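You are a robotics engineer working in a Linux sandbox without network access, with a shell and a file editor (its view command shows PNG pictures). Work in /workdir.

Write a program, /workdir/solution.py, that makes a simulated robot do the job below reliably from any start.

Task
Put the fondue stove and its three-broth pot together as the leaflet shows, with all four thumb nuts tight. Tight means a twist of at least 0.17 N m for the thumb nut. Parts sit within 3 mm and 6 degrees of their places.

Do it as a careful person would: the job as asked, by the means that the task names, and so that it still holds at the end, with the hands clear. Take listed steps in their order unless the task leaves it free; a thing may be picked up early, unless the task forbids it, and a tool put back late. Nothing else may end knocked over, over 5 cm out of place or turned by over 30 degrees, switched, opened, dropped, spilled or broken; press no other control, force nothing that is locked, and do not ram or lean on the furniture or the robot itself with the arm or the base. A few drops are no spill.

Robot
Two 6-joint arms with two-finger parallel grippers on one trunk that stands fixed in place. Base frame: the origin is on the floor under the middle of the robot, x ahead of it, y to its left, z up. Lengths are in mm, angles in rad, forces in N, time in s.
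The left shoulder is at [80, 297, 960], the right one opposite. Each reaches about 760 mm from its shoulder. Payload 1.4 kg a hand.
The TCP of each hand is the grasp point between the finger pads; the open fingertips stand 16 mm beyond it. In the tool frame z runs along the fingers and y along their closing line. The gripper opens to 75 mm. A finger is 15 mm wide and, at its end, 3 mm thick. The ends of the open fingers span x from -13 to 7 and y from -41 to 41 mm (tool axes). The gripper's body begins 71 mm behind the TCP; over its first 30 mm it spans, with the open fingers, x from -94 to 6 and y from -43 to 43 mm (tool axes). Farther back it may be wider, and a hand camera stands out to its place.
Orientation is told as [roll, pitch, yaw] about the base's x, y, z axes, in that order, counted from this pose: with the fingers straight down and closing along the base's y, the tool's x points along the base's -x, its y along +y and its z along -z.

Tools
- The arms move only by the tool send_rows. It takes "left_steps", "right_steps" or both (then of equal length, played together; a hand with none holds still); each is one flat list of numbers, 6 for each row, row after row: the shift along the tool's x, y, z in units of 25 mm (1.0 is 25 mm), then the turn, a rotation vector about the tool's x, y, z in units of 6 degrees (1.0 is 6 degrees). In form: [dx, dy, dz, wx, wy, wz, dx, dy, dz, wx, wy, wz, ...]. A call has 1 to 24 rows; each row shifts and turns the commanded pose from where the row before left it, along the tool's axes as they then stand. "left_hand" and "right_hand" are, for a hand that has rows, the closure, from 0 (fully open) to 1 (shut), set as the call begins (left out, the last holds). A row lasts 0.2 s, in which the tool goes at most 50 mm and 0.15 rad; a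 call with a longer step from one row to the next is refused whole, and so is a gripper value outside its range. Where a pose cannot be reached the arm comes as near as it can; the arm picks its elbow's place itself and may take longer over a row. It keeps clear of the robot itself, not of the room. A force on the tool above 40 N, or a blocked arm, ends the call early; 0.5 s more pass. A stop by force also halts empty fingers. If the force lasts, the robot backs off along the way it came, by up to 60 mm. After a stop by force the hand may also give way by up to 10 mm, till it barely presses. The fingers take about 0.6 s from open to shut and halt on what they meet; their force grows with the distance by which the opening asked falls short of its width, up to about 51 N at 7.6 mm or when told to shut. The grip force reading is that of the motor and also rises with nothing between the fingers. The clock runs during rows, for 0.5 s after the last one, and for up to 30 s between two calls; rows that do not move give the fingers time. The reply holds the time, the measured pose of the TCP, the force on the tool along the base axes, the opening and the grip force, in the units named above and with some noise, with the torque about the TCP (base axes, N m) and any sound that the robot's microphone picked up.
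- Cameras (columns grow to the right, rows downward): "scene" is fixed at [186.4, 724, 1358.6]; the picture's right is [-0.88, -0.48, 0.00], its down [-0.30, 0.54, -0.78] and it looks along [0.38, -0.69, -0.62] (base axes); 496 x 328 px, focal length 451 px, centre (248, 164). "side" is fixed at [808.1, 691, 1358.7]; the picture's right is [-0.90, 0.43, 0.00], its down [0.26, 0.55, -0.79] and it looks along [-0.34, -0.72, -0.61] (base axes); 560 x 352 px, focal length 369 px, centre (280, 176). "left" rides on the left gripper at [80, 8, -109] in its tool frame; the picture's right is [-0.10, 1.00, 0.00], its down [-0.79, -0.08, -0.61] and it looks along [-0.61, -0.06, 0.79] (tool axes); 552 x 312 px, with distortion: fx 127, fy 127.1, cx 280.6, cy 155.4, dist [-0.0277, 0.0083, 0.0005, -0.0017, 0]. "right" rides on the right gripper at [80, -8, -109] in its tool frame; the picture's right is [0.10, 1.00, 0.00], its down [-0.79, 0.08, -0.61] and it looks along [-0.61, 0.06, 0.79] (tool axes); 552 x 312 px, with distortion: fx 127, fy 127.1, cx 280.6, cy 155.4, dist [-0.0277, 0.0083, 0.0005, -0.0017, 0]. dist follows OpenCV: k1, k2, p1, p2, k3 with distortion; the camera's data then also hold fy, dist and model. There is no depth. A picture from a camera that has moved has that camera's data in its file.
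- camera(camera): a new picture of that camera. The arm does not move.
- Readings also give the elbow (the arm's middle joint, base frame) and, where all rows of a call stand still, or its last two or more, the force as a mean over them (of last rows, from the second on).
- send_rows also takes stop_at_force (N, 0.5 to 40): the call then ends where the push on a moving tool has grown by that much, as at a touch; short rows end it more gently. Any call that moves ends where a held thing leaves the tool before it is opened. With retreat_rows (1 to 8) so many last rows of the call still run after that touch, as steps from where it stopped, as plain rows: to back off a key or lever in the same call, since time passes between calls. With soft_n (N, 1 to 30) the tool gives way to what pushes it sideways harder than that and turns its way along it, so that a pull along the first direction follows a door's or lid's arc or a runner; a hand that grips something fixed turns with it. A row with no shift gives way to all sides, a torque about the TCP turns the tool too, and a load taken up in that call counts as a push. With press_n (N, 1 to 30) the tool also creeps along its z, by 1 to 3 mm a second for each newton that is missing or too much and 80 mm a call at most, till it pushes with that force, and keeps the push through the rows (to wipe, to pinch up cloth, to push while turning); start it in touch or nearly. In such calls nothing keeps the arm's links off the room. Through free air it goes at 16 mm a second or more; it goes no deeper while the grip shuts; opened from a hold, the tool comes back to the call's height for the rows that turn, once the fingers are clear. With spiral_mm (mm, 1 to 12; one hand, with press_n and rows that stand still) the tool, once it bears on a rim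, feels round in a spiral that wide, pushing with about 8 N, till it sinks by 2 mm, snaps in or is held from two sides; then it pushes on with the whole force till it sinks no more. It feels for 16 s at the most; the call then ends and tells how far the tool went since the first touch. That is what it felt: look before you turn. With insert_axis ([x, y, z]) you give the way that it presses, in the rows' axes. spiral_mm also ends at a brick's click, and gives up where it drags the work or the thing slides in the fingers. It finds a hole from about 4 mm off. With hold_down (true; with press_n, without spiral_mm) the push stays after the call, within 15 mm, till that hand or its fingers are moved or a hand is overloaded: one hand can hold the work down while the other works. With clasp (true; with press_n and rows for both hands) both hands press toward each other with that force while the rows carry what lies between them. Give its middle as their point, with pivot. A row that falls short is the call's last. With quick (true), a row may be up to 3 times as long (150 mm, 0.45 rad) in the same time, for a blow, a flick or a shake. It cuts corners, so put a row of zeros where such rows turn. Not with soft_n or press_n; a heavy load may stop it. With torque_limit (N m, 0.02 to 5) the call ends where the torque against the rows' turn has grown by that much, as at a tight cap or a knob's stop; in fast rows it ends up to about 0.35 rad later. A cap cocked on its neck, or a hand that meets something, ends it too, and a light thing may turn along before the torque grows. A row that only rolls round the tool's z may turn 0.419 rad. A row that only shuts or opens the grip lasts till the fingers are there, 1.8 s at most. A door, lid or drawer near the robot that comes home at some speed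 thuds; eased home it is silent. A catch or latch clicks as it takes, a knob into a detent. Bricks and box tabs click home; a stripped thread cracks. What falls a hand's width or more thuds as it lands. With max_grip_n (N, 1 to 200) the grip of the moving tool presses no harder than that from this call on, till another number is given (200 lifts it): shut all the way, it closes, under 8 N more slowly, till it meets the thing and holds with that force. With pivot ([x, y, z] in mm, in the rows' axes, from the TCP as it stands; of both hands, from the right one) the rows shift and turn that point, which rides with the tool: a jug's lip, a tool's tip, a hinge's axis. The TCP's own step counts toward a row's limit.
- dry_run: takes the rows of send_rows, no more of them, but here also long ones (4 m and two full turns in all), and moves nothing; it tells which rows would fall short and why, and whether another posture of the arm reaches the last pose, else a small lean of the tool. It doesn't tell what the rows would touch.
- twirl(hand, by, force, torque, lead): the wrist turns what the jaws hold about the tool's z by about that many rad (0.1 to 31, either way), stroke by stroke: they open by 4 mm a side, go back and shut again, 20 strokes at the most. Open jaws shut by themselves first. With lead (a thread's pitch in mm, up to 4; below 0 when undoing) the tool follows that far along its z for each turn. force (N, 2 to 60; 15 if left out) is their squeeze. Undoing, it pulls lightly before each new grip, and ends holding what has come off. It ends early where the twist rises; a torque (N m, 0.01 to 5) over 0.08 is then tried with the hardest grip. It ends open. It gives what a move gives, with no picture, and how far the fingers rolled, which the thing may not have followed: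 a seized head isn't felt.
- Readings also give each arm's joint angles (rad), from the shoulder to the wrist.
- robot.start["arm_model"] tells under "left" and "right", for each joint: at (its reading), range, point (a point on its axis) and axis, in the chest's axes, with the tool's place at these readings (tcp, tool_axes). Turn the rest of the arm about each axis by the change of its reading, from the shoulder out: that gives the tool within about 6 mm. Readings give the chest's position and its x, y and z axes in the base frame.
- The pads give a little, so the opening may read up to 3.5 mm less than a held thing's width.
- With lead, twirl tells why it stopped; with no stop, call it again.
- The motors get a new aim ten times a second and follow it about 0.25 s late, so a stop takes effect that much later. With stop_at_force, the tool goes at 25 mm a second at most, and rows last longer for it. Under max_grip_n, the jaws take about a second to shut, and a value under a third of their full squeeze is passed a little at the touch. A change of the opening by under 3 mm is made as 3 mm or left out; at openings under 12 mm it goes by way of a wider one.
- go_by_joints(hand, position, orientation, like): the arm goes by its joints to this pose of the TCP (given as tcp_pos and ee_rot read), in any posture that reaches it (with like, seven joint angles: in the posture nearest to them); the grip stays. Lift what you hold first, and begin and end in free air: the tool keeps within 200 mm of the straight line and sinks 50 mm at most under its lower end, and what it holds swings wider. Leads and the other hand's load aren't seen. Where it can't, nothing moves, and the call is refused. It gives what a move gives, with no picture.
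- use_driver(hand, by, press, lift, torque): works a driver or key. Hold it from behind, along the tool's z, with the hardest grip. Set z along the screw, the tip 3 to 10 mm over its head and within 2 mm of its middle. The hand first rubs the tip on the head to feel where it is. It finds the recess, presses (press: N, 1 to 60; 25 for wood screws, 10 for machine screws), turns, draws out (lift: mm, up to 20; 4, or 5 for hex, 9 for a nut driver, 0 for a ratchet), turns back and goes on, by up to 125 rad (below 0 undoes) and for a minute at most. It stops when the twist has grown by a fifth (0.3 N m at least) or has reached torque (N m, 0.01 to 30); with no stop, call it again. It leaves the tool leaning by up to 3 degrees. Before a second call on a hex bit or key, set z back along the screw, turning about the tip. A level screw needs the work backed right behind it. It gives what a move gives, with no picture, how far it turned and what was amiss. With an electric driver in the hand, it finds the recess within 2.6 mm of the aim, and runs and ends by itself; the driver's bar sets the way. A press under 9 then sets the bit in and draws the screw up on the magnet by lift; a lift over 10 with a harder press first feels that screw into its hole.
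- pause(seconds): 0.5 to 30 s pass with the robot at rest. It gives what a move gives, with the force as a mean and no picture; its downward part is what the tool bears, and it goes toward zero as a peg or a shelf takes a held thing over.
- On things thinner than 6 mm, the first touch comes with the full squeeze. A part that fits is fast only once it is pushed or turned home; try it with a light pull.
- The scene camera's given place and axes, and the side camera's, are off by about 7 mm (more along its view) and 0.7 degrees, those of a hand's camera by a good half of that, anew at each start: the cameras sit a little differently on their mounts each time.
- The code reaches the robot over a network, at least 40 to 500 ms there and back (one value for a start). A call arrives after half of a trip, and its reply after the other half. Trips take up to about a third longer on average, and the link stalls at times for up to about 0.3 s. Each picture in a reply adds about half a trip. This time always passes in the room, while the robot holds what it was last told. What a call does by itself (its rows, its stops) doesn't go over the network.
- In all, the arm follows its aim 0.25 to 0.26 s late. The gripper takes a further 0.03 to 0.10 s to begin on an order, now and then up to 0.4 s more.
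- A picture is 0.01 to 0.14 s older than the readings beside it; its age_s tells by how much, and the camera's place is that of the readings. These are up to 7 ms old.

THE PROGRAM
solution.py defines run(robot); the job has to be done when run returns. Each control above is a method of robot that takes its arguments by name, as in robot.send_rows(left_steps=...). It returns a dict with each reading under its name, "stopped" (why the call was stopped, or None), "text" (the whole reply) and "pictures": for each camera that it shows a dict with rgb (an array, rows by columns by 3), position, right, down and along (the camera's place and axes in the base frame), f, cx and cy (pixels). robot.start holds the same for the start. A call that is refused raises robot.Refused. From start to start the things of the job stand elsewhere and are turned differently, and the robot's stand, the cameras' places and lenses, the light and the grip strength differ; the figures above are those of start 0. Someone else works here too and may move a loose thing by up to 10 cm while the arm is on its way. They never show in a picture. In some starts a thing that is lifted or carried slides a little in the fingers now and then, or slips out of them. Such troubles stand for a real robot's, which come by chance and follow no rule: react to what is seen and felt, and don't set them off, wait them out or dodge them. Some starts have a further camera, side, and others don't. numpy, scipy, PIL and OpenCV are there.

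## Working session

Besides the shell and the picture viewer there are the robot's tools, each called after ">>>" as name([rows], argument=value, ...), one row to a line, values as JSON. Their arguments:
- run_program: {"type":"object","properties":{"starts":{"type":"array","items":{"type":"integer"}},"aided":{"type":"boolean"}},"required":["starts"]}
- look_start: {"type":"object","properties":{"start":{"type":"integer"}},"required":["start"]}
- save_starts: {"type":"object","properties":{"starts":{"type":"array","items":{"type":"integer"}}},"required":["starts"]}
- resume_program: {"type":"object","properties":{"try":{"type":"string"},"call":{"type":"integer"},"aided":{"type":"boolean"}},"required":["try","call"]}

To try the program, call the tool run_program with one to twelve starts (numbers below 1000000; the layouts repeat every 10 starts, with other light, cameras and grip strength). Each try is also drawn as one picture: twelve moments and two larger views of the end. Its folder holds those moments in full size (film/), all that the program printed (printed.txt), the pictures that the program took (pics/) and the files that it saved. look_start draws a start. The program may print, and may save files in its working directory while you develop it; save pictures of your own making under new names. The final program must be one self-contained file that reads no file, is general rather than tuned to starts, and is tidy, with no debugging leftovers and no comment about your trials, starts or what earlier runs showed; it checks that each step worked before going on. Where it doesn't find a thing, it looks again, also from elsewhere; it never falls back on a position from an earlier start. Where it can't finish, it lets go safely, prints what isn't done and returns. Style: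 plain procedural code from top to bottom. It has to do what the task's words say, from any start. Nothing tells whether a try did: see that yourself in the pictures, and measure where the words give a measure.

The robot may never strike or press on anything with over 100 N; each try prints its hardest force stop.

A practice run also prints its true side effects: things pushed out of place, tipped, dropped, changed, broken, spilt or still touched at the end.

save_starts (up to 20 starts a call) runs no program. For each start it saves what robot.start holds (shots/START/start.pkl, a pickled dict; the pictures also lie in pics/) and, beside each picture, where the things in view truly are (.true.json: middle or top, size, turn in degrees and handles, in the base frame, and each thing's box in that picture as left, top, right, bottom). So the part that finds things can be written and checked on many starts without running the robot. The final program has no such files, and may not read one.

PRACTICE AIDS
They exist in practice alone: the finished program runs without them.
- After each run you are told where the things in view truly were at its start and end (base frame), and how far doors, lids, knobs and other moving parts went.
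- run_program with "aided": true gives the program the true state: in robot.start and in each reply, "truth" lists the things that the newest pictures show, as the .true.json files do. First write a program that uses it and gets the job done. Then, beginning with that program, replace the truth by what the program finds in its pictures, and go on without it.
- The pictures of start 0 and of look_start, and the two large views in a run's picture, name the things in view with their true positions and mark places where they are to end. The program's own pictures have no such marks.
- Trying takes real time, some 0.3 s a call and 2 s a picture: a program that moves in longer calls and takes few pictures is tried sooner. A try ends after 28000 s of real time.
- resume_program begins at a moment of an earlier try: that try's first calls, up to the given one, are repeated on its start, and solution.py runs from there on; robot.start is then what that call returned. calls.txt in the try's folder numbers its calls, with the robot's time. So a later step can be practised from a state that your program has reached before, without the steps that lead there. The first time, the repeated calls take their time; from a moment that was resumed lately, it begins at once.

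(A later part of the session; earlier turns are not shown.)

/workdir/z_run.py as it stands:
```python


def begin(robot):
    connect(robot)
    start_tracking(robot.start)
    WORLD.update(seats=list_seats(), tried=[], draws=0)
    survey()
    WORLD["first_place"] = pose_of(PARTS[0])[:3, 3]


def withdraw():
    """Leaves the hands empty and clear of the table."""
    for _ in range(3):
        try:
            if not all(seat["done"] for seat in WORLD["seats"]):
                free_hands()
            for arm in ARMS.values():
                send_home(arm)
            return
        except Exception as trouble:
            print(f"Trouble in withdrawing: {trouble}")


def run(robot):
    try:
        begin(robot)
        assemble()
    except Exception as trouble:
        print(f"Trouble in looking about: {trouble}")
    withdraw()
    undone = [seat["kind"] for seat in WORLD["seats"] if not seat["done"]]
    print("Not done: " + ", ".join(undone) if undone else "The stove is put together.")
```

>>> run_program(starts=[50,55,71,73,77,83,95,101,109,112,114,118], aided=true)

```text
start 50: the program ran to its end; ended at 2181 s after 1349 calls; force stops 0; side effects: none; picture: runs/030_start50/film.png
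truly, at the start (base frame, mm): steel drip dish middle [661.0, 322.0, 750.0], turned 44.0 degrees; black burner cup middle [381.0, -110.0, 754.0], turned -90.0 degrees; blue fuel tin middle [309.0, -24.0, 759.0], turned 147.0 degrees; brass flame cover middle [391.0, 14.0, 749.0], turned -92.0 degrees; snuffer lid middle [375.0, 148.0, 751.0], turned -119.0 degrees; wooden leg middle [473.0, 276.0, 780.0], turned 106.0 degrees; wooden leg middle [423.0, 356.0, 780.0], turned -14.0 degrees; wooden leg middle [390.0, -49.0, 780.0], turned -88.0 degrees; wooden leg middle [362.0, 268.0, 780.0], turned 123.0 degrees; black support ring middle [637.0, 149.0, 745.0], turned 84.0 degrees; red enamel pot middle [590.0, -267.0, 785.0], turned -89.0 degrees; three-way divider middle [410.0, -416.0, 788.0], turned -95.0 degrees; splash guard middle [407.0, -236.0, 751.0], turned -97.0 degrees; thumb nut middle [424.0, 223.0, 746.0], turned -33.0 degrees; thumb nut middle [450.0, 79.0, 746.0], turned -178.0 degrees; thumb nut middle [490.0, 128.0, 746.0], turned 77.0 degrees
truly, at the end (base frame, mm): steel drip dish middle [548.0, -48.0, 762.0], turned 25.0 degrees; black burner cup middle [549.0, -48.0, 770.0], turned -106.0 degrees; blue fuel tin middle [548.0, -49.0, 779.0], turned 117.0 degrees; brass flame cover middle [547.0, -49.0, 793.0], turned 7.0 degrees; snuffer lid middle [547.0, -49.0, 810.0], turned -166.0 degrees; wooden leg middle [482.0, 18.0, 798.0], turned 28.0 degrees; wooden leg middle [482.0, -115.0, 798.0], turned -118.0 degrees; wooden leg middle [615.0, 19.0, 798.0], turned -45.0 degrees; wooden leg middle [616.0, -115.0, 798.0], turned 97.0 degrees; black support ring middle [549.0, -48.0, 843.0], turned 91.0 degrees; red enamel pot middle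 [550.0, -48.0, 885.0], turned -89.0 degrees; three-way divider middle [541.0, -34.0, 900.0], turned 31.0 degrees; splash guard middle [550.0, -48.0, 934.0], turned -152.0 degrees; thumb nut middle [483.0, -116.0, 854.0], turned -122.0 degrees; thumb nut middle [616.0, 19.0, 854.0], turned -175.0 degrees; thumb nut middle [482.0, 18.0, 854.0], turned 60.0 degrees
Trouble with the dish: a part slipped out of the left hand
Trouble with the cup: a part slipped out of the right hand
The stove is put together.
DEV calls 1350 pics 280 real 6325 cpu 277

start 55: the program ran to its end; ended at 2427 s after 1323 calls; force stops 0; side effects: none; picture: runs/030_start55/film.png
truly, at the start (base frame, mm): steel drip dish middle [635.0, 243.0, 750.0], turned -175.0 degrees; black burner cup middle [442.0, -219.0, 754.0], turned 155.0 degrees; blue fuel tin middle [501.0, 93.0, 759.0], turned 24.0 degrees; brass flame cover middle [504.0, 9.0, 749.0], turned -103.0 degrees; snuffer lid middle [416.0, 78.0, 751.0], turned -92.0 degrees; wooden leg middle [421.0, 154.0, 780.0], turned -40.0 degrees; wooden leg middle [511.0, 230.0, 780.0], turned -72.0 degrees; wooden leg middle [381.0, 212.0, 780.0], turned -160.0 degrees; wooden leg middle [597.0, 160.0, 780.0], turned 16.0 degrees; black support ring middle [662.0, 46.0, 745.0], turned -90.0 degrees; red enamel pot middle [682.0, -437.0, 785.0], turned 92.0 degrees; three-way divider middle [494.0, -532.0, 788.0], turned -87.0 degrees; splash guard middle [507.0, -364.0, 751.0], turned 4.0 degrees; thumb nut middle [430.0, 223.0, 746.0], turned -164.0 degrees; thumb nut middle [368.0, -152.0, 746.0], turned -163.0 degrees; thumb nut middle [363.0, 2.0, 746.0], turned 66.0 degrees
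truly, at the end (base frame, mm): steel drip dish middle [561.0, -154.0, 762.0], turned -155.0 degrees; black burner cup middle [562.0, -154.0, 770.0], turned -153.0 degrees; blue fuel tin middle [562.0, -155.0, 779.0], turned -42.0 degrees; brass flame cover middle [562.0, -156.0, 793.0], turned -105.0 degrees; snuffer lid middle [562.0, -156.0, 810.0], turned -132.0 degrees; wooden leg middle [627.0, -86.0, 798.0], turned -59.0 degrees; wooden leg middle [495.0, -223.0, 798.0], turned -64.0 degrees; wooden leg middle [629.0, -220.0, 798.0], turned 165.0 degrees; wooden leg middle [493.0, -88.0, 798.0], turned -17.0 degrees; black support ring middle [560.0, -155.0, 843.0], turned -89.0 degrees; red enamel pot middle [560.0, -155.0, 885.0], turned 90.0 degrees; three-way divider middle [552.0, -142.0, 900.0], turned 29.0 degrees; splash guard middle [560.0, -154.0, 934.0], turned 14.0 degrees; thumb nut middle [493.0, -88.0, 854.0], turned 86.0 degrees; thumb nut middle [629.0, -221.0, 854.0], turned 80.0 degrees; thumb nut middle [627.0, -87.0, 854.0], turned 52.0 degrees
Trouble with the tin: the tin was not where it had been
The stove is put together.
DEV calls 1324 pics 294 real 6633 cpu 294

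start 71: the program ran to its end; ended at 2457 s after 1530 calls; force stops 0; side effects: none; picture: runs/030_start71/film.png
truly, at the start (base frame, mm): steel drip dish middle [706.0, 379.0, 750.0], turned -95.0 degrees; black burner cup middle [435.0, -58.0, 754.0], turned -85.0 degrees; blue fuel tin middle [414.0, 35.0, 759.0], turned -111.0 degrees; brass flame cover middle [425.0, 131.0, 749.0], turned -98.0 degrees; snuffer lid middle [535.0, 259.0, 751.0], turned 82.0 degrees; wooden leg middle [459.0, 360.0, 780.0], turned -118.0 degrees; wooden leg middle [506.0, 407.0, 780.0], turned 105.0 degrees; wooden leg middle [516.0, 141.0, 780.0], turned -1.0 degrees; wooden leg middle [475.0, 202.0, 780.0], turned -37.0 degrees; black support ring middle [686.0, 198.0, 745.0], turned -79.0 degrees; red enamel pot middle [641.0, -247.0, 785.0], turned -90.0 degrees; three-way divider middle [398.0, -353.0, 788.0], turned 18.0 degrees; splash guard middle [449.0, -195.0, 751.0], turned -94.0 degrees; thumb nut middle [390.0, 435.0, 746.0], turned -101.0 degrees; thumb nut middle [506.0, 353.0, 746.0], turned 13.0 degrees; thumb nut middle [577.0, 326.0, 746.0], turned 120.0 degrees
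truly, at the end (base frame, mm): steel drip dish middle [563.0, -2.0, 762.0], turned -148.0 degrees; black burner cup middle [562.0, -1.0, 770.0], turned -34.0 degrees; blue fuel tin middle [562.0, -1.0, 779.0], turned -128.0 degrees; brass flame cover middle [563.0, -1.0, 793.0], turned -147.0 degrees; snuffer lid middle [563.0, -1.0, 810.0], turned 83.0 degrees; wooden leg middle [498.0, -69.0, 798.0], turned 164.0 degrees; wooden leg middle [494.0, 65.0, 798.0], turned 39.0 degrees; wooden leg middle [631.0, -67.0, 798.0], turned 5.0 degrees; wooden leg middle [628.0, 68.0, 798.0], turned 4.0 degrees; black support ring middle [563.0, -1.0, 843.0], turned -89.0 degrees; red enamel pot middle [563.0, -1.0, 885.0], turned -86.0 degrees; three-way divider middle [557.0, -14.0, 900.0], turned 152.0 degrees; splash guard middle [563.0, -1.0, 934.0], turned -158.0 degrees; thumb nut middle [497.0, -70.0, 854.0], turned 111.0 degrees; thumb nut middle [631.0, -66.0, 854.0], turned -122.0 degrees; thumb nut middle [628.0, 68.0, 854.0], turned 91.0 degrees
Trouble with the leg: stopped in row 3 (left hand): the arm was blocked (hand on something outside); the commanded pose is now the measured one
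Trouble with the leg: the leg doesn't sit in its place
Trouble with the leg: a part slipped out of the left hand
Trouble with the divider: the divider has slid far in the fingers
The stove is put together.
DEV calls 1531 pics 329 real 7189 cpu 428

start 73: the program ran to its end; ended at 2686 s after 1712 calls; force stops 0; side effects: none; picture: runs/030_start73/film.png
truly, at the start (base frame, mm): steel drip dish middle [734.0, 280.0, 750.0], turned 174.0 degrees; black burner cup middle [485.0, -135.0, 754.0], turned -72.0 degrees; blue fuel tin middle [479.0, -19.0, 759.0], turned 108.0 degrees; brass flame cover middle [473.0, 89.0, 749.0], turned 136.0 degrees; snuffer lid middle [426.0, 185.0, 751.0], turned -15.0 degrees; wooden leg middle [507.0, 279.0, 780.0], turned -25.0 degrees; wooden leg middle [556.0, 318.0, 780.0], turned 57.0 degrees; wooden leg middle [636.0, 224.0, 780.0], turned -152.0 degrees; wooden leg middle [547.0, 229.0, 780.0], turned 160.0 degrees; black support ring middle [685.0, 101.0, 745.0], turned -85.0 degrees; red enamel pot middle [714.0, -343.0, 785.0], turned -70.0 degrees; three-way divider middle [510.0, -443.0, 788.0], turned -1.0 degrees; splash guard middle [509.0, -286.0, 751.0], turned -86.0 degrees; thumb nut middle [463.0, 325.0, 746.0], turned 8.0 degrees; thumb nut middle [526.0, 165.0, 746.0], turned 173.0 degrees; thumb nut middle [555.0, 83.0, 746.0], turned -26.0 degrees
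truly, at the end (base frame, mm): steel drip dish middle [617.0, -110.0, 762.0], turned -162.0 degrees; black burner cup middle [617.0, -110.0, 770.0], turned -32.0 degrees; blue fuel tin middle [618.0, -110.0, 779.0], turned 141.0 degrees; brass flame cover middle [618.0, -110.0, 793.0], turned 115.0 degrees; wooden leg middle [687.0, -44.0, 798.0], turned -92.0 degrees; wooden leg middle [553.0, -41.0, 798.0], turned -19.0 degrees; wooden leg middle [549.0, -175.0, 798.0], turned -163.0 degrees; wooden leg middle [682.0, -178.0, 798.0], turned 84.0 degrees; black support ring middle [618.0, -109.0, 843.0], turned -92.0 degrees; red enamel pot middle [619.0, -109.0, 885.0], turned -93.0 degrees; three-way divider middle [610.0, -95.0, 900.0], turned 28.0 degrees; splash guard middle [618.0, -109.0, 934.0], turned -139.0 degrees; thumb nut middle [687.0, -44.0, 854.0], turned -72.0 degrees; thumb nut middle [553.0, -40.0, 854.0], turned 122.0 degrees; thumb nut middle [683.0, -178.0, 854.0], turned -66.0 degrees; thumb nut middle [549.0, -174.0, 854.0], turned -134.0 degrees
The stove is put together.
DEV calls 1713 pics 326 real 8463 cpu 368

start 77: the program ran to its end; ended at 2831 s after 1565 calls; force stops 0; side effects: none; picture: runs/030_start77/film.png
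truly, at the start (base frame, mm): steel drip dish middle [742.0, 328.0, 750.0], turned 112.0 degrees; black burner cup middle [441.0, -103.0, 754.0], turned -94.0 degrees; blue fuel tin middle [531.0, 147.0, 759.0], turned 105.0 degrees; brass flame cover middle [438.0, 33.0, 749.0], turned 7.0 degrees; snuffer lid middle [417.0, 135.0, 751.0], turned -75.0 degrees; wooden leg middle [553.0, 372.0, 780.0], turned 166.0 degrees; wooden leg middle [529.0, 253.0, 780.0], turned -50.0 degrees; wooden leg middle [462.0, 295.0, 780.0], turned -140.0 degrees; wooden leg middle [406.0, 339.0, 780.0], turned 118.0 degrees; black support ring middle [683.0, 143.0, 745.0], turned -96.0 degrees; red enamel pot middle [717.0, -310.0, 785.0], turned -91.0 degrees; three-way divider middle [463.0, -397.0, 788.0], turned -88.0 degrees; splash guard middle [459.0, -232.0, 751.0], turned -85.0 degrees; thumb nut middle [492.0, 367.0, 746.0], turned -151.0 degrees; thumb nut middle [429.0, 232.0, 746.0], turned 4.0 degrees; thumb nut middle [593.0, 327.0, 746.0], turned 103.0 degrees
truly, at the end (base frame, mm): steel drip dish middle [570.0, -29.0, 762.0], turned 72.0 degrees; black burner cup middle [571.0, -29.0, 770.0], turned -34.0 degrees; blue fuel tin middle [571.0, -29.0, 779.0], turned 51.0 degrees; brass flame cover middle [571.0, -29.0, 793.0], turned 34.0 degrees; snuffer lid middle [571.0, -30.0, 810.0], turned -127.0 degrees; wooden leg middle [502.0, -96.0, 798.0], turned -65.0 degrees; wooden leg middle [635.0, -98.0, 798.0], turned -64.0 degrees; wooden leg middle [639.0, 36.0, 798.0], turned 140.0 degrees; wooden leg middle [504.0, 39.0, 798.0], turned 7.0 degrees; black support ring middle [571.0, -30.0, 843.0], turned -91.0 degrees; red enamel pot middle [572.0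, -30.0, 885.0], turned -92.0 degrees; three-way divider middle [563.0, -16.0, 900.0], turned 28.0 degrees; splash guard middle [573.0, -29.0, 934.0], turned -147.0 degrees; thumb nut middle [505.0, 38.0, 854.0], turned 169.0 degrees; thumb nut middle [636.0, -98.0, 854.0], turned -89.0 degrees; thumb nut middle [502.0, -96.0, 854.0], turned 43.0 degrees
Trouble with the tin: a part slipped out of the left hand
Trouble with the leg: a part slipped out of the left hand
Trouble with the nut: the nut has moved
Trouble with the nut: the nut was not where it had been
Trouble with the nut: the nut has moved
Trouble with the nut: the nut was not where it had been
Trouble with the guard: a part slipped out of the right hand
The stove is put together.
DEV calls 1566 pics 322 real 7784 cpu 396

start 83: the program ran to its end; ended at 3075 s after 1611 calls; force stops 0; side effects: none; picture: runs/030_start83/film.png
truly, at the start (base frame, mm): steel drip dish middle [734.0, 280.0, 750.0], turned 174.0 degrees; black burner cup middle [485.0, -135.0, 754.0], turned -72.0 degrees; blue fuel tin middle [479.0, -19.0, 759.0], turned 108.0 degrees; brass flame cover middle [474.0, 89.0, 749.0], turned 136.0 degrees; snuffer lid middle [426.0, 185.0, 751.0], turned -15.0 degrees; wooden leg middle [507.0, 279.0, 780.0], turned -25.0 degrees; wooden leg middle [556.0, 318.0, 780.0], turned 57.0 degrees; wooden leg middle [636.0, 224.0, 780.0], turned -152.0 degrees; wooden leg middle [547.0, 229.0, 780.0], turned 160.0 degrees; black support ring middle [685.0, 101.0, 745.0], turned -85.0 degrees; red enamel pot middle [714.0, -343.0, 785.0], turned -70.0 degrees; three-way divider middle [510.0, -443.0, 788.0], turned -1.0 degrees; splash guard middle [509.0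, -286.0, 751.0], turned -86.0 degrees; thumb nut middle [463.0, 325.0, 746.0], turned 8.0 degrees; thumb nut middle [526.0, 165.0, 746.0], turned 173.0 degrees; thumb nut middle [555.0, 83.0, 746.0], turned -26.0 degrees
truly, at the end (base frame, mm): steel drip dish middle [613.0, -111.0, 762.0], turned -152.0 degrees; black burner cup middle [613.0, -111.0, 770.0], turned -30.0 degrees; blue fuel tin middle [614.0, -111.0, 779.0], turned 122.0 degrees; brass flame cover middle [614.0, -110.0, 793.0], turned 108.0 degrees; snuffer lid middle [614.0, -110.0, 810.0], turned -46.0 degrees; wooden leg middle [681.0, -45.0, 798.0], turned -94.0 degrees; wooden leg middle [547.0, -43.0, 798.0], turned -17.0 degrees; wooden leg middle [545.0, -177.0, 798.0], turned -156.0 degrees; wooden leg middle [679.0, -179.0, 798.0], turned 89.0 degrees; black support ring middle [613.0, -111.0, 843.0], turned -91.0 degrees; red enamel pot middle [714.0, -343.0, 785.0], turned -70.0 degrees; three-way divider middle [510.0, -443.0, 788.0], turned -1.0 degrees; splash guard middle [509.0, -286.0, 751.0], turned -86.0 degrees; thumb nut middle [681.0, -44.0, 854.0], turned -53.0 degrees; thumb nut middle [680.0, -178.0, 854.0], turned 76.0 degrees; thumb nut middle [547.0, -43.0, 854.0], turned -60.0 degrees
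Trouble with the ring: a part slipped out of the right hand
Traceback (most recent call last):
  File "solution.py", line 2470, in run
    try: _run(_Spy(robot))
         ~~~~^^^^^^^^^^^^^
  File "solution.py", line 2402, in run
    assemble()
    ~~~~~~~~^^
  File "solution.py", line 2373, in assemble
    seat["done"] = seat["done"] or fill(seat)
                                   ~~~~^^^^^^
  File "solution.py", line 2456, in fill
    return _fill(seat)
  File "solution.py", line 2343, in fill
    review()
    ~~~~~~^^
  File "solution.py", line 2414, in review
    if _tm.time() - _T0 > 8800: raise SystemExit("cap")
                                ^^^^^^^^^^^^^^^^^^^^^^^
SystemExit: cap

DEV calls 1612 pics 287 real 8934 cpu 357

start 95: the program ran to its end; ended at 2462 s after 1281 calls; force stops 0; side effects: none; picture: runs/030_start95/film.png
truly, at the start (base frame, mm): steel drip dish middle [635.0, 243.0, 750.0], turned -175.0 degrees; black burner cup middle [442.0, -219.0, 754.0], turned 155.0 degrees; blue fuel tin middle [501.0, 93.0, 759.0], turned 24.0 degrees; brass flame cover middle [504.0, 9.0, 749.0], turned -103.0 degrees; snuffer lid middle [416.0, 78.0, 751.0], turned -92.0 degrees; wooden leg middle [421.0, 154.0, 780.0], turned -40.0 degrees; wooden leg middle [511.0, 230.0, 780.0], turned -72.0 degrees; wooden leg middle [381.0, 212.0, 780.0], turned -160.0 degrees; wooden leg middle [597.0, 160.0, 780.0], turned 16.0 degrees; black support ring middle [662.0, 46.0, 745.0], turned -90.0 degrees; red enamel pot middle [682.0, -437.0, 785.0], turned 92.0 degrees; three-way divider middle [494.0, -532.0, 788.0], turned -87.0 degrees; splash guard middle [507.0, -364.0, 751.0], turned 4.0 degrees; thumb nut middle [430.0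, 223.0, 746.0], turned -164.0 degrees; thumb nut middle [368.0, -152.0, 746.0], turned -163.0 degrees; thumb nut middle [363.0, 2.0, 746.0], turned 66.0 degrees
truly, at the end (base frame, mm): steel drip dish middle [571.0, -172.0, 762.0], turned 133.0 degrees; black burner cup middle [571.0, -171.0, 770.0], turned -135.0 degrees; blue fuel tin middle [572.0, -172.0, 779.0], turned 34.0 degrees; brass flame cover middle [572.0, -171.0, 793.0], turned -111.0 degrees; snuffer lid middle [573.0, -171.0, 810.0], turned -95.0 degrees; wooden leg middle [637.0, -103.0, 798.0], turned -58.0 degrees; wooden leg middle [503.0, -106.0, 798.0], turned -152.0 degrees; wooden leg middle [638.0, -237.0, 798.0], turned 161.0 degrees; wooden leg middle [506.0, -239.0, 798.0], turned 19.0 degrees; black support ring middle [570.0, -172.0, 843.0], turned -89.0 degrees; red enamel pot middle [571.0, -171.0, 885.0], turned 89.0 degrees; three-way divider middle [562.0, -157.0, 900.0], turned 30.0 degrees; splash guard middle [571.0, -171.0, 934.0], turned 10.0 degrees; thumb nut middle [505.0, -239.0, 854.0], turned 138.0 degrees; thumb nut middle [639.0, -237.0, 854.0], turned 90.0 degrees; thumb nut middle [637.0, -103.0, 854.0], turned 50.0 degrees
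Trouble with the snuffer: the snuffer has moved
The stove is put together.
DEV calls 1282 pics 280 real 6452 cpu 266

start 101: the program ran to its end; ended at 2383 s after 1407 calls; force stops 0; side effects: none; picture: runs/030_start101/film.png
truly, at the start (base frame, mm): steel drip dish middle [706.0, 379.0, 750.0], turned -95.0 degrees; black burner cup middle [435.0, -58.0, 754.0], turned -85.0 degrees; blue fuel tin middle [414.0, 35.0, 759.0], turned -111.0 degrees; brass flame cover middle [425.0, 131.0, 749.0], turned -98.0 degrees; snuffer lid middle [535.0, 259.0, 751.0], turned 82.0 degrees; wooden leg middle [459.0, 360.0, 780.0], turned -118.0 degrees; wooden leg middle [506.0, 407.0, 780.0], turned 105.0 degrees; wooden leg middle [516.0, 141.0, 780.0], turned -1.0 degrees; wooden leg middle [475.0, 202.0, 780.0], turned -37.0 degrees; black support ring middle [686.0, 198.0, 745.0], turned -79.0 degrees; red enamel pot middle [641.0, -247.0, 785.0], turned -90.0 degrees; three-way divider middle [398.0, -353.0, 788.0], turned 18.0 degrees; splash guard middle [449.0, -195.0, 751.0], turned -94.0 degrees; thumb nut middle [390.0, 435.0, 746.0], turned -101.0 degrees; thumb nut middle [506.0, 353.0, 746.0], turned 13.0 degrees; thumb nut middle [577.0, 326.0, 746.0], turned 120.0 degrees
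truly, at the end (base frame, mm): steel drip dish middle [558.0, -7.0, 762.0], turned -153.0 degrees; black burner cup middle [559.0, -7.0, 770.0], turned -31.0 degrees; blue fuel tin middle [559.0, -7.0, 779.0], turned -122.0 degrees; brass flame cover middle [558.0, -7.0, 793.0], turned -147.0 degrees; snuffer lid middle [558.0, -7.0, 810.0], turned 81.0 degrees; wooden leg middle [491.0, 59.0, 798.0], turned -84.0 degrees; wooden leg middle [492.0, -74.0, 798.0], turned 19.0 degrees; wooden leg middle [626.0, -73.0, 798.0], turned -1.0 degrees; wooden leg middle [625.0, 61.0, 798.0], turned -81.0 degrees; black support ring middle [559.0, -7.0, 843.0], turned -89.0 degrees; red enamel pot middle [559.0, -7.0, 885.0], turned -88.0 degrees; three-way divider middle [551.0, -21.0, 900.0], turned 152.0 degrees; splash guard middle [561.0, -7.0, 934.0], turned -161.0 degrees; thumb nut middle [493.0, -75.0, 854.0], turned 110.0 degrees; thumb nut middle [627.0, -73.0, 854.0], turned -125.0 degrees; thumb nut middle [625.0, 61.0, 854.0], turned 95.0 degrees
Trouble with the divider: the divider has slid far in the fingers
The stove is put together.
DEV calls 1408 pics 292 real 6690 cpu 274

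start 109: the program ran to its end; ended at 2373 s after 1238 calls; force stops 0; side effects: none; picture: runs/030_start109/film.png
truly, at the start (base frame, mm): steel drip dish middle [515.0, 261.0, 750.0], turned -164.0 degrees; black burner cup middle [307.0, -159.0, 754.0], turned -10.0 degrees; blue fuel tin middle [342.0, -75.0, 759.0], turned -82.0 degrees; brass flame cover middle [293.0, 15.0, 749.0], turned 154.0 degrees; snuffer lid middle [338.0, 107.0, 751.0], turned -111.0 degrees; wooden leg middle [345.0, 232.0, 780.0], turned -97.0 degrees; wooden leg middle [656.0, 265.0, 780.0], turned -107.0 degrees; wooden leg middle [678.0, 219.0, 780.0], turned -113.0 degrees; wooden leg middle [280.0, 321.0, 780.0], turned 148.0 degrees; black support ring middle [536.0, 98.0, 745.0], turned -97.0 degrees; red enamel pot middle [612.0, -405.0, 785.0], turned -85.0 degrees; three-way divider middle [355.0, -451.0, 788.0], turned -107.0 degrees; splash guard middle [337.0, -289.0, 751.0], turned -88.0 degrees; thumb nut middle [403.0, 133.0, 746.0], turned -153.0 degrees; thumb nut middle [338.0, 299.0, 746.0], turned 158.0 degrees; thumb nut middle [400.0, 41.0, 746.0], turned 27.0 degrees
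truly, at the end (base frame, mm): steel drip dish middle [501.0, -100.0, 762.0], turned 162.0 degrees; black burner cup middle [500.0, -101.0, 770.0], turned -59.0 degrees; blue fuel tin middle [501.0, -101.0, 779.0], turned -132.0 degrees; brass flame cover middle [501.0, -101.0, 793.0], turned 112.0 degrees; snuffer lid middle [502.0, -100.0, 810.0], turned -115.0 degrees; wooden leg middle [568.0, -32.0, 798.0], turned -138.0 degrees; wooden leg middle [434.0, -33.0, 798.0], turned -92.0 degrees; wooden leg middle [434.0, -166.0, 798.0], turned -165.0 degrees; wooden leg middle [568.0, -166.0, 798.0], turned 111.0 degrees; black support ring middle [500.0, -99.0, 843.0], turned -90.0 degrees; red enamel pot middle [501.0, -100.0, 885.0], turned -90.0 degrees; three-way divider middle [492.0, -86.0, 900.0], turned 31.0 degrees; splash guard middle [502.0, -100.0, 934.0], turned -142.0 degrees; thumb nut middle [568.0, -32.0, 854.0], turned 150.0 degrees; thumb nut middle [434.0, -166.0, 854.0], turned 23.0 degrees; thumb nut middle [568.0, -166.0, 854.0], turned -23.0 degrees
Trouble with the cup: a part slipped out of the right hand
Trouble with the pot: a part slipped out of the right hand
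The stove is put together.
DEV calls 1239 pics 280 real 6370 cpu 285

start 112: the program ran to its end; ended at 2800 s after 1616 calls; force stops 0; side effects: none; picture: runs/030_start112/film.png
truly, at the start (base frame, mm): steel drip dish middle [714.0, 367.0, 750.0], turned -32.0 degrees; black burner cup middle [495.0, 14.0, 754.0], turned 86.0 degrees; blue fuel tin middle [414.0, -11.0, 759.0], turned 9.0 degrees; brass flame cover middle [481.0, 112.0, 749.0], turned -90.0 degrees; snuffer lid middle [443.0, 187.0, 751.0], turned 104.0 degrees; wooden leg middle [567.0, 223.0, 780.0], turned 97.0 degrees; wooden leg middle [418.0, 120.0, 780.0], turned -118.0 degrees; wooden leg middle [582.0, 383.0, 780.0], turned -51.0 degrees; wooden leg middle [534.0, 327.0, 780.0], turned 111.0 degrees; black support ring middle [699.0, 201.0, 745.0], turned -90.0 degrees; red enamel pot middle [755.0, -246.0, 785.0], turned -83.0 degrees; three-way divider middle [588.0, -380.0, 788.0], turned 109.0 degrees; splash guard middle [546.0, -207.0, 751.0], turned -100.0 degrees; thumb nut middle [495.0, 426.0, 746.0], turned -32.0 degrees; thumb nut middle [438.0, 300.0, 746.0], turned -87.0 degrees; thumb nut middle [499.0, 279.0, 746.0], turned -75.0 degrees
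truly, at the end (base frame, mm): steel drip dish middle [610.0, 0.0, 762.0], turned -92.0 degrees; black burner cup middle [610.0, -1.0, 770.0], turned 57.0 degrees; blue fuel tin middle [611.0, -1.0, 779.0], turned -1.0 degrees; brass flame cover middle [611.0, -2.0, 793.0], turned -120.0 degrees; snuffer lid middle [611.0, -2.0, 810.0], turned 137.0 degrees; wooden leg middle [534.0, 55.0, 798.0], turned 103.0 degrees; wooden leg middle [688.0, -55.0, 798.0], turned -128.0 degrees; wooden leg middle [556.0, -77.0, 798.0], turned -120.0 degrees; wooden leg middle [667.0, 77.0, 798.0], turned 121.0 degrees; black support ring middle [611.0, 1.0, 843.0], turned -81.0 degrees; red enamel pot middle [611.0, 0.0, 885.0], turned -91.0 degrees; three-way divider middle [604.0, -14.0, 900.0], turned 154.0 degrees; splash guard middle [611.0, -1.0, 934.0], turned -32.0 degrees; thumb nut middle [556.0, -77.0, 854.0], turned -143.0 degrees; thumb nut middle [666.0, 77.0, 854.0], turned -175.0 degrees; thumb nut middle [688.0, -55.0, 854.0], turned -92.0 degrees
Trouble with the ring: a part slipped out of the left hand
Trouble with the nut: the nut doesn't sit in its place
Trouble with the nut: the fingers don't get round a nut
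The stove is put together.
DEV calls 1617 pics 293 real 8662 cpu 292

start 114: the program ran to its end; ended at 2303 s after 1445 calls; force stops 0; side effects: none; picture: runs/030_start114/film.png
truly, at the start (base frame, mm): steel drip dish middle [709.0, 278.0, 750.0], turned -140.0 degrees; black burner cup middle [446.0, -154.0, 754.0], turned 151.0 degrees; blue fuel tin middle [418.0, -66.0, 759.0], turned -93.0 degrees; brass flame cover middle [417.0, 43.0, 749.0], turned 143.0 degrees; snuffer lid middle [507.0, 316.0, 751.0], turned -3.0 degrees; wooden leg middle [509.0, 64.0, 780.0], turned 66.0 degrees; wooden leg middle [518.0, 115.0, 780.0], turned -93.0 degrees; wooden leg middle [403.0, 246.0, 780.0], turned -168.0 degrees; wooden leg middle [447.0, 313.0, 780.0], turned -31.0 degrees; black support ring middle [678.0, 98.0, 745.0], turned -81.0 degrees; red enamel pot middle [666.0, -356.0, 785.0], turned 96.0 degrees; three-way divider middle [468.0, -453.0, 788.0], turned 88.0 degrees; splash guard middle [497.0, -296.0, 751.0], turned -89.0 degrees; thumb nut middle [400.0, 332.0, 746.0], turned 149.0 degrees; thumb nut middle [384.0, 149.0, 746.0], turned -81.0 degrees; thumb nut middle [531.0, 165.0, 746.0], turned -5.0 degrees
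truly, at the end (base frame, mm): steel drip dish middle [569.0, -120.0, 762.0], turned -158.0 degrees; black burner cup middle [570.0, -120.0, 770.0], turned -178.0 degrees; blue fuel tin middle [570.0, -120.0, 779.0], turned -125.0 degrees; brass flame cover middle [570.0, -120.0, 793.0], turned 113.0 degrees; snuffer lid middle [570.0, -120.0, 810.0], turned -104.0 degrees; wooden leg middle [637.0, -187.0, 798.0], turned 18.0 degrees; wooden leg middle [502.0, -53.0, 798.0], turned -91.0 degrees; wooden leg middle [637.0, -52.0, 798.0], turned 144.0 degrees; wooden leg middle [503.0, -186.0, 798.0], turned -124.0 degrees; black support ring middle [569.0, -119.0, 843.0], turned -90.0 degrees; red enamel pot middle [568.0, -119.0, 885.0], turned 91.0 degrees; three-way divider middle [559.0, -133.0, 900.0], turned 151.0 degrees; splash guard middle [569.0, -119.0, 934.0], turned -137.0 degrees; thumb nut middle [502.0, -187.0, 854.0], turned 19.0 degrees; thumb nut middle [636.0, -52.0, 854.0], turned -117.0 degrees; thumb nut middle [636.0, -186.0, 854.0], turned -80.0 degrees
Trouble with the nut: a part slipped out of the left hand
The stove is put together.
DEV calls 1446 pics 297 real 6394 cpu 274

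start 118: the program ran to its end; ended at 2200 s after 1388 calls; force stops 0; side effects: none; picture: runs/030_start118/film.png
truly, at the start (base frame, mm): steel drip dish middle [787.0, 295.0, 750.0], turned 12.0 degrees; black burner cup middle [428.0, -116.0, 754.0], turned 69.0 degrees; blue fuel tin middle [437.0, -22.0, 759.0], turned 110.0 degrees; brass flame cover middle [431.0, 62.0, 749.0], turned -90.0 degrees; snuffer lid middle [483.0, 282.0, 751.0], turned -47.0 degrees; wooden leg middle [555.0, 271.0, 780.0], turned -43.0 degrees; wooden leg middle [416.0, 304.0, 780.0], turned -163.0 degrees; wooden leg middle [664.0, 292.0, 780.0], turned -82.0 degrees; wooden leg middle [417.0, 189.0, 780.0], turned 123.0 degrees; black support ring middle [708.0, 136.0, 745.0], turned 178.0 degrees; red enamel pot middle [705.0, -261.0, 785.0], turned -89.0 degrees; three-way divider middle [500.0, -401.0, 788.0], turned -62.0 degrees; splash guard middle [471.0, -245.0, 751.0], turned -90.0 degrees; thumb nut middle [512.0, 109.0, 746.0], turned -42.0 degrees; thumb nut middle [606.0, 299.0, 746.0], turned 69.0 degrees; thumb nut middle [411.0, 122.0, 746.0], turned 95.0 degrees
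truly, at the end (base frame, mm): steel drip dish middle [562.0, -43.0, 762.0], turned -8.0 degrees; black burner cup middle [562.0, -44.0, 770.0], turned 118.0 degrees; blue fuel tin middle [563.0, -43.0, 779.0], turned 118.0 degrees; brass flame cover middle [563.0, -43.0, 793.0], turned -52.0 degrees; snuffer lid middle [563.0, -43.0, 810.0], turned -117.0 degrees; wooden leg middle [496.0, 26.0, 798.0], turned -112.0 degrees; wooden leg middle [494.0, -108.0, 798.0], turned 121.0 degrees; wooden leg middle [627.0, -110.0, 798.0], turned -50.0 degrees; wooden leg middle [630.0, 23.0, 798.0], turned 72.0 degrees; black support ring middle [561.0, -42.0, 843.0], turned 179.0 degrees; red enamel pot middle [562.0, -42.0, 885.0], turned -91.0 degrees; three-way divider middle [553.0, -28.0, 900.0], turned 30.0 degrees; splash guard middle [562.0, -43.0, 934.0], turned -136.0 degrees; thumb nut middle [496.0, 26.0, 854.0], turned -82.0 degrees; thumb nut middle [630.0, 24.0, 854.0], turned 30.0 degrees; thumb nut middle [628.0, -110.0, 854.0], turned 49.0 degrees
The stove is put together.
DEV calls 1389 pics 282 real 6377 cpu 320
```

```bash
cd /workdir && export OMP_NUM_THREADS=1 OPENBLAS_NUM_THREADS=1 && python t77.py 030; python t67.py 030 | tail -8; grep -E "TROUBLE|tighten|tight |fit |park|left (nut|pot|ring|div)|draw" runs/030_start112/notes.txt | awk '$1>380' | cut -c1-170
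```

```text
030_start101 base 1.7 ring 1.0 pot true 1 bel 0.8 1.3 1.3 1.3 | div true 1 bel 1.5 1.3
030_start109 base -0.9 ring 0.0 pot true 0 bel 0.7 0.6 0.7 0.7 | div true 1 bel 2.7 1.5
030_start112 base 10.7 ring 9.0 pot true -10 bel -2.0 -3.1 -3.4 -6.4 | div true -5 bel -0.2 -3.5
030_start114 base 1.6 ring 0.0 pot true 1 bel 0.2 0.4 0.4 0.4 | div true 1 bel 2.1 2.0
030_start118 base -1.2 ring -1.0 pot true 0 bel 0.5 0.1 0.2 0.2 | div true 1 bel 1.0 1.0
030_start50 base -0.3 ring 1.0 pot true 0 bel 1.5 1.2 1.3 1.3 | div true 0 bel 0.1 0.4
030_start55 base 0.1 ring 1.0 pot true -1 bel 0.1 0.2 0.4 0.1 | div true -2 bel 0.4 -0.2
030_start71 base 1.4 ring 1.0 pot true 3 bel 1.6 2.5 2.5 2.6 | div true 1 bel -0.4 0.2
030_start73 base -1.0 ring -2.0 pot true -1 bel -2.7 -2.8 -2.8 -2.5 | div true 0 bel -1.5 -0.4
030_start77 base -1.9 ring -1.0 pot true -1 bel -1.5 -1.6 -1.5 -1.5 | div true -1 bel -0.2 -0.7
030_start95 base 0.3 ring 1.0 pot true -2 bel -1.9 -2.1 -1.9 -1.9 | div true -1 bel -0.4 -0.5
dish     12 true  -0.4±0.8  -0.3±0.5 | belief-true   0.9±1.1  -0.0±0.8 | end-true   0.3±0.6  -0.0±0.3 | >3: 0 >2.5: 0
cup      12 true  -0.1±0.9  -0.4±0.7 | belief-true   0.5±1.1   0.3±0.5 | end-true  -0.4±1.0   0.1±0.4 | >3: 0 >2.5: 0
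tin      12 true  -0.1±0.7  -0.6±0.7 | belief-true   0.7±2.1   0.1±0.8 | end-true  -0.7±1.4   0.6±1.6 | >3: 0 >2.5: 0
cover    12 true   0.1±1.0  -0.4±1.0 | belief-true  -0.7±1.1  -0.2±1.1 | end-true   0.2±0.4  -0.1±0.6 | >3: 0 >2.5: 1
snuffer  12 true   0.3±1.1  -0.8±0.7 | belief-true   0.3±0.6   0.4±0.6 | end-true   0.2±0.3   0.2±0.3 | >3: 0 >2.5: 1
ring     12 true  -0.3±0.5  -0.1±0.5 | belief-true   0.1±0.6   0.3±0.6 | end-true   0.2±0.5   0.1±0.5 | >3: 0 >2.5: 0
pot      11 true   0.2±0.6  -0.2±0.5 | belief-true  -0.1±0.7   0.1±0.9 | end-true   0.2±0.4   0.1±0.5 | >3: 0 >2.5: 0
guard    11 true   0.5±1.0  -0.2±0.6 | belief-true  -1.6±1.0  -0.5±0.5 | end-true  -0.3±0.4   0.2±0.5 | >3: 0 >2.5: 1
402 fit ring [617.4 3.9 838.] left cost 2.2 tilt 50 
415 TROUBLE a part slipped out of the left hand 
423 fit ring [618. 4.3 838.] left cost 1.3 tilt 50 
455  left ring 0.91/253 [0.4 0.7 1.3 -0.2 -0.2 0.1] base 0.67/40 [617.3 4.5 0.5]
455 park nut [617.2 71.4 848.] left cost 7.1 tilt 45 
481  parked nut 0.95/31 [3.6 3. 0. 0. -0. -0.]
481 fit nut [683.5 71.8 854.] left cost 2.8 tilt 65 
512  left nut 0.95/22 [2.7 -0.5 3.6 1.7 -4.8 1.7] base 0.71/36 [618.2 7.2 2.4]
514  left nut 0.73/23 [0.9 1.1 3. 2.3 -5. 1.8] base 0.87/83 [613.2 7.7 2.6]
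516  left nut 0.81/21 [0.7 1.2 1.6 2.2 -5.2 1.8] base 0.87/114 [613.1 5.5 2.6]
516 TROUBLE the nut doesn't sit in its place 
516 fit nut [677. 75.4 854.] left cost 3.3 tilt 70 
548  left nut 0.98/41 [0.2 0.4 0.6 0.1 0. -0.1] base 1.00/8 [601.6 14.6 9.8]
548 tighten left span 50 tilt 50 cost 12.1
554 TROUBLE the fingers don't get round a nut 
557 tighten left span 50 tilt 50 cost 12.6
764  tight 6.03 nut 0.83/28 [67.2 67.1 108.3]
764 park nut [590.2 84.8 848.] left cost 7.1 tilt 45 
786  parked nut 0.91/32 [5.6 1. 0. -0. -0. -0.]
786 fit nut [680.5 -32.8 854.] right cost 3.4 tilt 70 
819  left nut 1.00/18 [0.2 -0.2 1.3 -0.2 0.2 0.6] base 1.00/27 [603.4 19.6 10.7]
819 tighten right span 30 tilt 70 cost 19.1
1152  tight 5.97 nut 0.88/12 [67.1 -67. 109.]
1152 fit nut [529.4 66.5 854.] left cost 1.4 tilt 35 
1183  left nut 1.00/36 [0. -0. 0.3 -0.2 0. -0.] base 0.97/100 [606.5 14.9 11.5]
1183 tighten left span 100 tilt 35 cost 5.4
1302  tight 6.04 nut 0.92/36 [-67.2 67.1 108.8]
1302 fit nut [553.8 -61.4 854.] left cost 3.0 tilt 50 
1333  left nut 0.98/37 [0.3 -0.3 0.9 -0.2 -0.1 -0.2] base 0.96/35 [605.9 14.7 11.3]
1333 tighten right span 100 tilt 40 cost 6.5
1453  tight 6.04 nut 0.98/37 [-67. -67.1 109.1]
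1453 fit pot [604.8 14.9 840.] right cost 7.4 tilt 55 
1488  left pot 0.74/174 [0.8 0.3 0.7 0. -0.2 -5.5] base 0.00/0 [606.7 13.2 10.8]
1490  left pot 0.72/159 [0.5 -0.6 0.7 0.1 -0.4 -2.] base 1.00/14 [605.8 16.7 11.]
1499 fit divider [605.5 15.7 852.] right cost 1.6 tilt 70 
1544  left divider 0.93/56 [0.1 0.4 -0.2 0.2 -0.5 1.2] base 0.00/0 [606.8 15.3 6.5]
1544 fit guard [607.5 15.3 923.] right cost 3.2 tilt 55 
```

```bash
cd /workdir && grep -E "TROUBLE|tighten|tight |fit |park|shove|draw|left nut" runs/030_start83/notes.txt | cut -c1-150; echo; grep -E "tighten|tight " runs/030_start73/notes.txt | cut -c1-150
```

```text
17 draw base 708 [655.3 -96. 740. 0. 0. 0.] [-39. -18. 0.]
41  drawn base 0.80/248 [-33.2 -15. 1.6] [621.4 -109.8 740. -0. 0. 0.6]
41 park tin [469.8 -410.8 740.] right cost 13.1 tilt 35 
65  parked tin 0.96/88 [6.3 -3.6 -0. 0. -0. -0.]
65 park dish [459.8 -10.8 740.] left cost 12.7 tilt 45 
91  parked dish 0.76/214 [1. -1.6 0. -0. 0. 0.]
91 fit dish [620.7 -108.7 752.] right cost 4.8 tilt 40 
128 fit cup [620.2 -108.9 756.] right cost 4.8 tilt 40 
161 fit tin [620.1 -109.2 760.] right cost 3.2 tilt 40 
201 fit cover [619.4 -109.1 784.] right cost 2.5 tilt 40 
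239 fit snuffer [619.1 -109. 799.] right cost 3.9 tilt 45 
294 park leg [419.8 109.2 740.] left cost 6.2 tilt 25 
317  parked leg 0.92/73 [4.7 1.9 0. -0. -0. -0.]
317 fit leg [685.5 -40. 758.] right cost 4.9 tilt 60 
358 park leg [419.8 109.2 740.] left cost 3.0 tilt 30 
381  parked leg 0.93/76 [3.5 -0.4 0. -0. 0. 0.]
381 fit leg [686.7 -173.7 758.] right cost 1.7 tilt 60 
417 fit leg [551.8 -41.4 758.] left cost 1.0 tilt 55 
455 fit leg [552.9 -174.9 758.] left cost 3.3 tilt 65 
493 park nut [429.8 9.2 740.] left cost 4.9 tilt 30 
515  parked nut 1.00/41 [3.7 -0.9 -0. -0. 0. -0.]
515 park ring [489.8 199.2 740.] left cost 4.6 tilt 45 
537  parked ring 0.99/266 [10.2 -1.8 0. -0.1 -0. 1.3]
537 fit ring [618.2 -107.3 838.] right cost 2.4 tilt 50 
549 TROUBLE a part slipped out of the right hand 
557 fit ring [618.6 -107. 838.] right cost 1.4 tilt 50 
588 park nut [552.6 -109.5 848.] left cost 12.1 tilt 50 
612  parked nut 0.97/37 [2. 5.2 0. 0. -0. -0.]
612 fit nut [685.7 -40.9 854.] left cost 5.0 tilt 70 
641  left nut 0.90/18 [0.2 0.1 1.1 0.1 -0.1 0.4] base 0.73/36 [617.4 -104.2 1.2]
641 tighten left span 40 tilt 70 cost 19.0
901  tight 6.10 nut 0.99/17 [67.2 67.1 108.3]
901 fit nut [686.2 -164.3 854.] right cost 4.4 tilt 50 
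933  left nut 0.91/45 [0.8 0.1 0.6 0.3 -0.4 0.4] base 0.92/49 [618.3 -102.6 2.1]
933 tighten right span 30 tilt 60 cost 16.0
1258  tight 5.90 nut 0.86/40 [67.3 -67.1 108.9]
1258 fit nut [549.1 -38.9 854.] left cost 1.9 tilt 45 
1291  left nut 1.00/41 [0.3 0.1 0.7 -0.1 -0.1 -0.1] base 0.97/109 [616.1 -103.5 0.5]
1291 tighten right span 90 tilt 40 cost 7.0
1428  tight 6.06 nut 0.92/34 [-66.9 67.1 108.2]
1428 park nut [429.8 -0.8 740.] left cost 2.7 tilt 35 
1453  parked nut 1.00/45 [4.5 0.2 -0. 0. -0. -0.]
1453 fit nut [550.1 -171. 854.] right cost 1.2 tilt 35 
1483  left nut 0.99/37 [0.1 -0.1 0.5 0.2 0. 0.] base 0.95/100 [615.7 -104.5 0.4]
1483 tighten right span 110 tilt 35 cost 5.2
1611  tight 6.05 nut 0.94/35 [-67. -67.3 108.7]

586 tighten left span 40 tilt 70 cost 19.0
860  tight 6.28 nut 0.99/14 [67.2 67. 108.6]
892 tighten right span 40 tilt 45 cost 15.1
1148  tight 6.04 nut 0.96/45 [67.2 -66.9 109.1]
1181 tighten right span 90 tilt 45 cost 7.2
1312  tight 6.02 nut 0.98/43 [-67.1 67. 108.8]
1368 tighten right span 110 tilt 35 cost 5.4
1498  tight 6.39 nut 0.96/35 [-66.9 -67.3 108.8]
```

```bash
cd /workdir; ls; ls runs | tail -20; wc -l src/*.py z_run.py devlog.py; cat mk.sh
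```

```text
calib.py
dev.py
dev_shapes0.py
devba.py
devlog.py
e1.py
e2.py
e3.py
e4.py
e5.py
e6.py
ed.py
exp_lib.py
kin.py
leaf.py
mk.sh
mont.py
nt.sh
pics
rp.py
runs
shots
show.py
solution.py
src
src_v1
src_v2
src_v3
src_v4
src_v5
src_v6
src_v7
src_v8
src_v9
st.py
start0
t1.py
t10.py
t11.py
t12.py
t13.py
t14.py
t15.py
t16.py
t17.py
t18.py
t19.py
t2.py
t20.py
t21.py
t22.py
t23.py
t24.py
t25.py
t26.py
t27.py
t28.py
t29.py
t3.py
t30.py
t31.py
t32.py
t33.py
t34.py
t35.py
t36.py
t37.py
t38.py
t39.py
t4.py
t40.py
t41.py
t42.py
t43.py
t44.py
t45.py
t46.py
t47.py
t48.py
t49.py
t5.py
t50.py
t51.py
t52.py
t53.py
t54.py
t55.py
t56.py
t57.py
t58.py
t59.py
t6.py
t60.py
t61.py
t62.py
t63.py
t64.py
t65.py
t66.py
t67.py
t68.py
t69.py
t7.py
t70.py
t71.py
t72.py
t73.py
t74.py
t75.py
t76.py
t77.py
t78.py
t79.py
t8.py
t80.py
t81.py
t82.py
t83.py
t84.py
t85.py
t9.py
txt.py
up.py
v
wd.py
x1.py
x2.py
x3.py
x4.py
x5.py
x6.py
x7.py
x8.py
z_run.py
025_start121
025_start122
025_start125
025_start127
026_start114
027_start114
028_start118
029_start118
030_start101
030_start109
030_start112
030_start114
030_start118
030_start50
030_start55
030_start71
030_start73
030_start77
030_start83
030_start95
   109 src/a_math.py
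    46 src/b0_solids.py
    42 src/b1_shapes.py
    57 src/b2_kinds.py
   210 src/c_see.py
   234 src/d_arm.py
   205 src/e_track.py
   220 src/f_find.py
   531 src/g_plan.py
   170 src/h_survey.py
   551 src/i_work.py
    32 z_run.py
    59 devlog.py
  2466 total
# mk.sh [run file] [state file to resume from]
cd /workdir; cat src/*.py ${1:-z_run.py} devlog.py > solution.py
if [ -n "$2" ]; then python - "$2" <<'PY'
import sys,base64,zlib,re
f=sys.argv[1];s=open('solution.py').read()
open('solution.py','w').write(s.replace('#STATE',"_BASE = %s; _STATE = %r"%(re.search(r'state_(\d+)',f)[1],base64.b64encode(zlib.compress(open(f,'rb').read())).decode())))
PY
fi
python -m pyflakes solution.py 2>/dev/null | grep -v redefinition | head; python -c "import solution"
```

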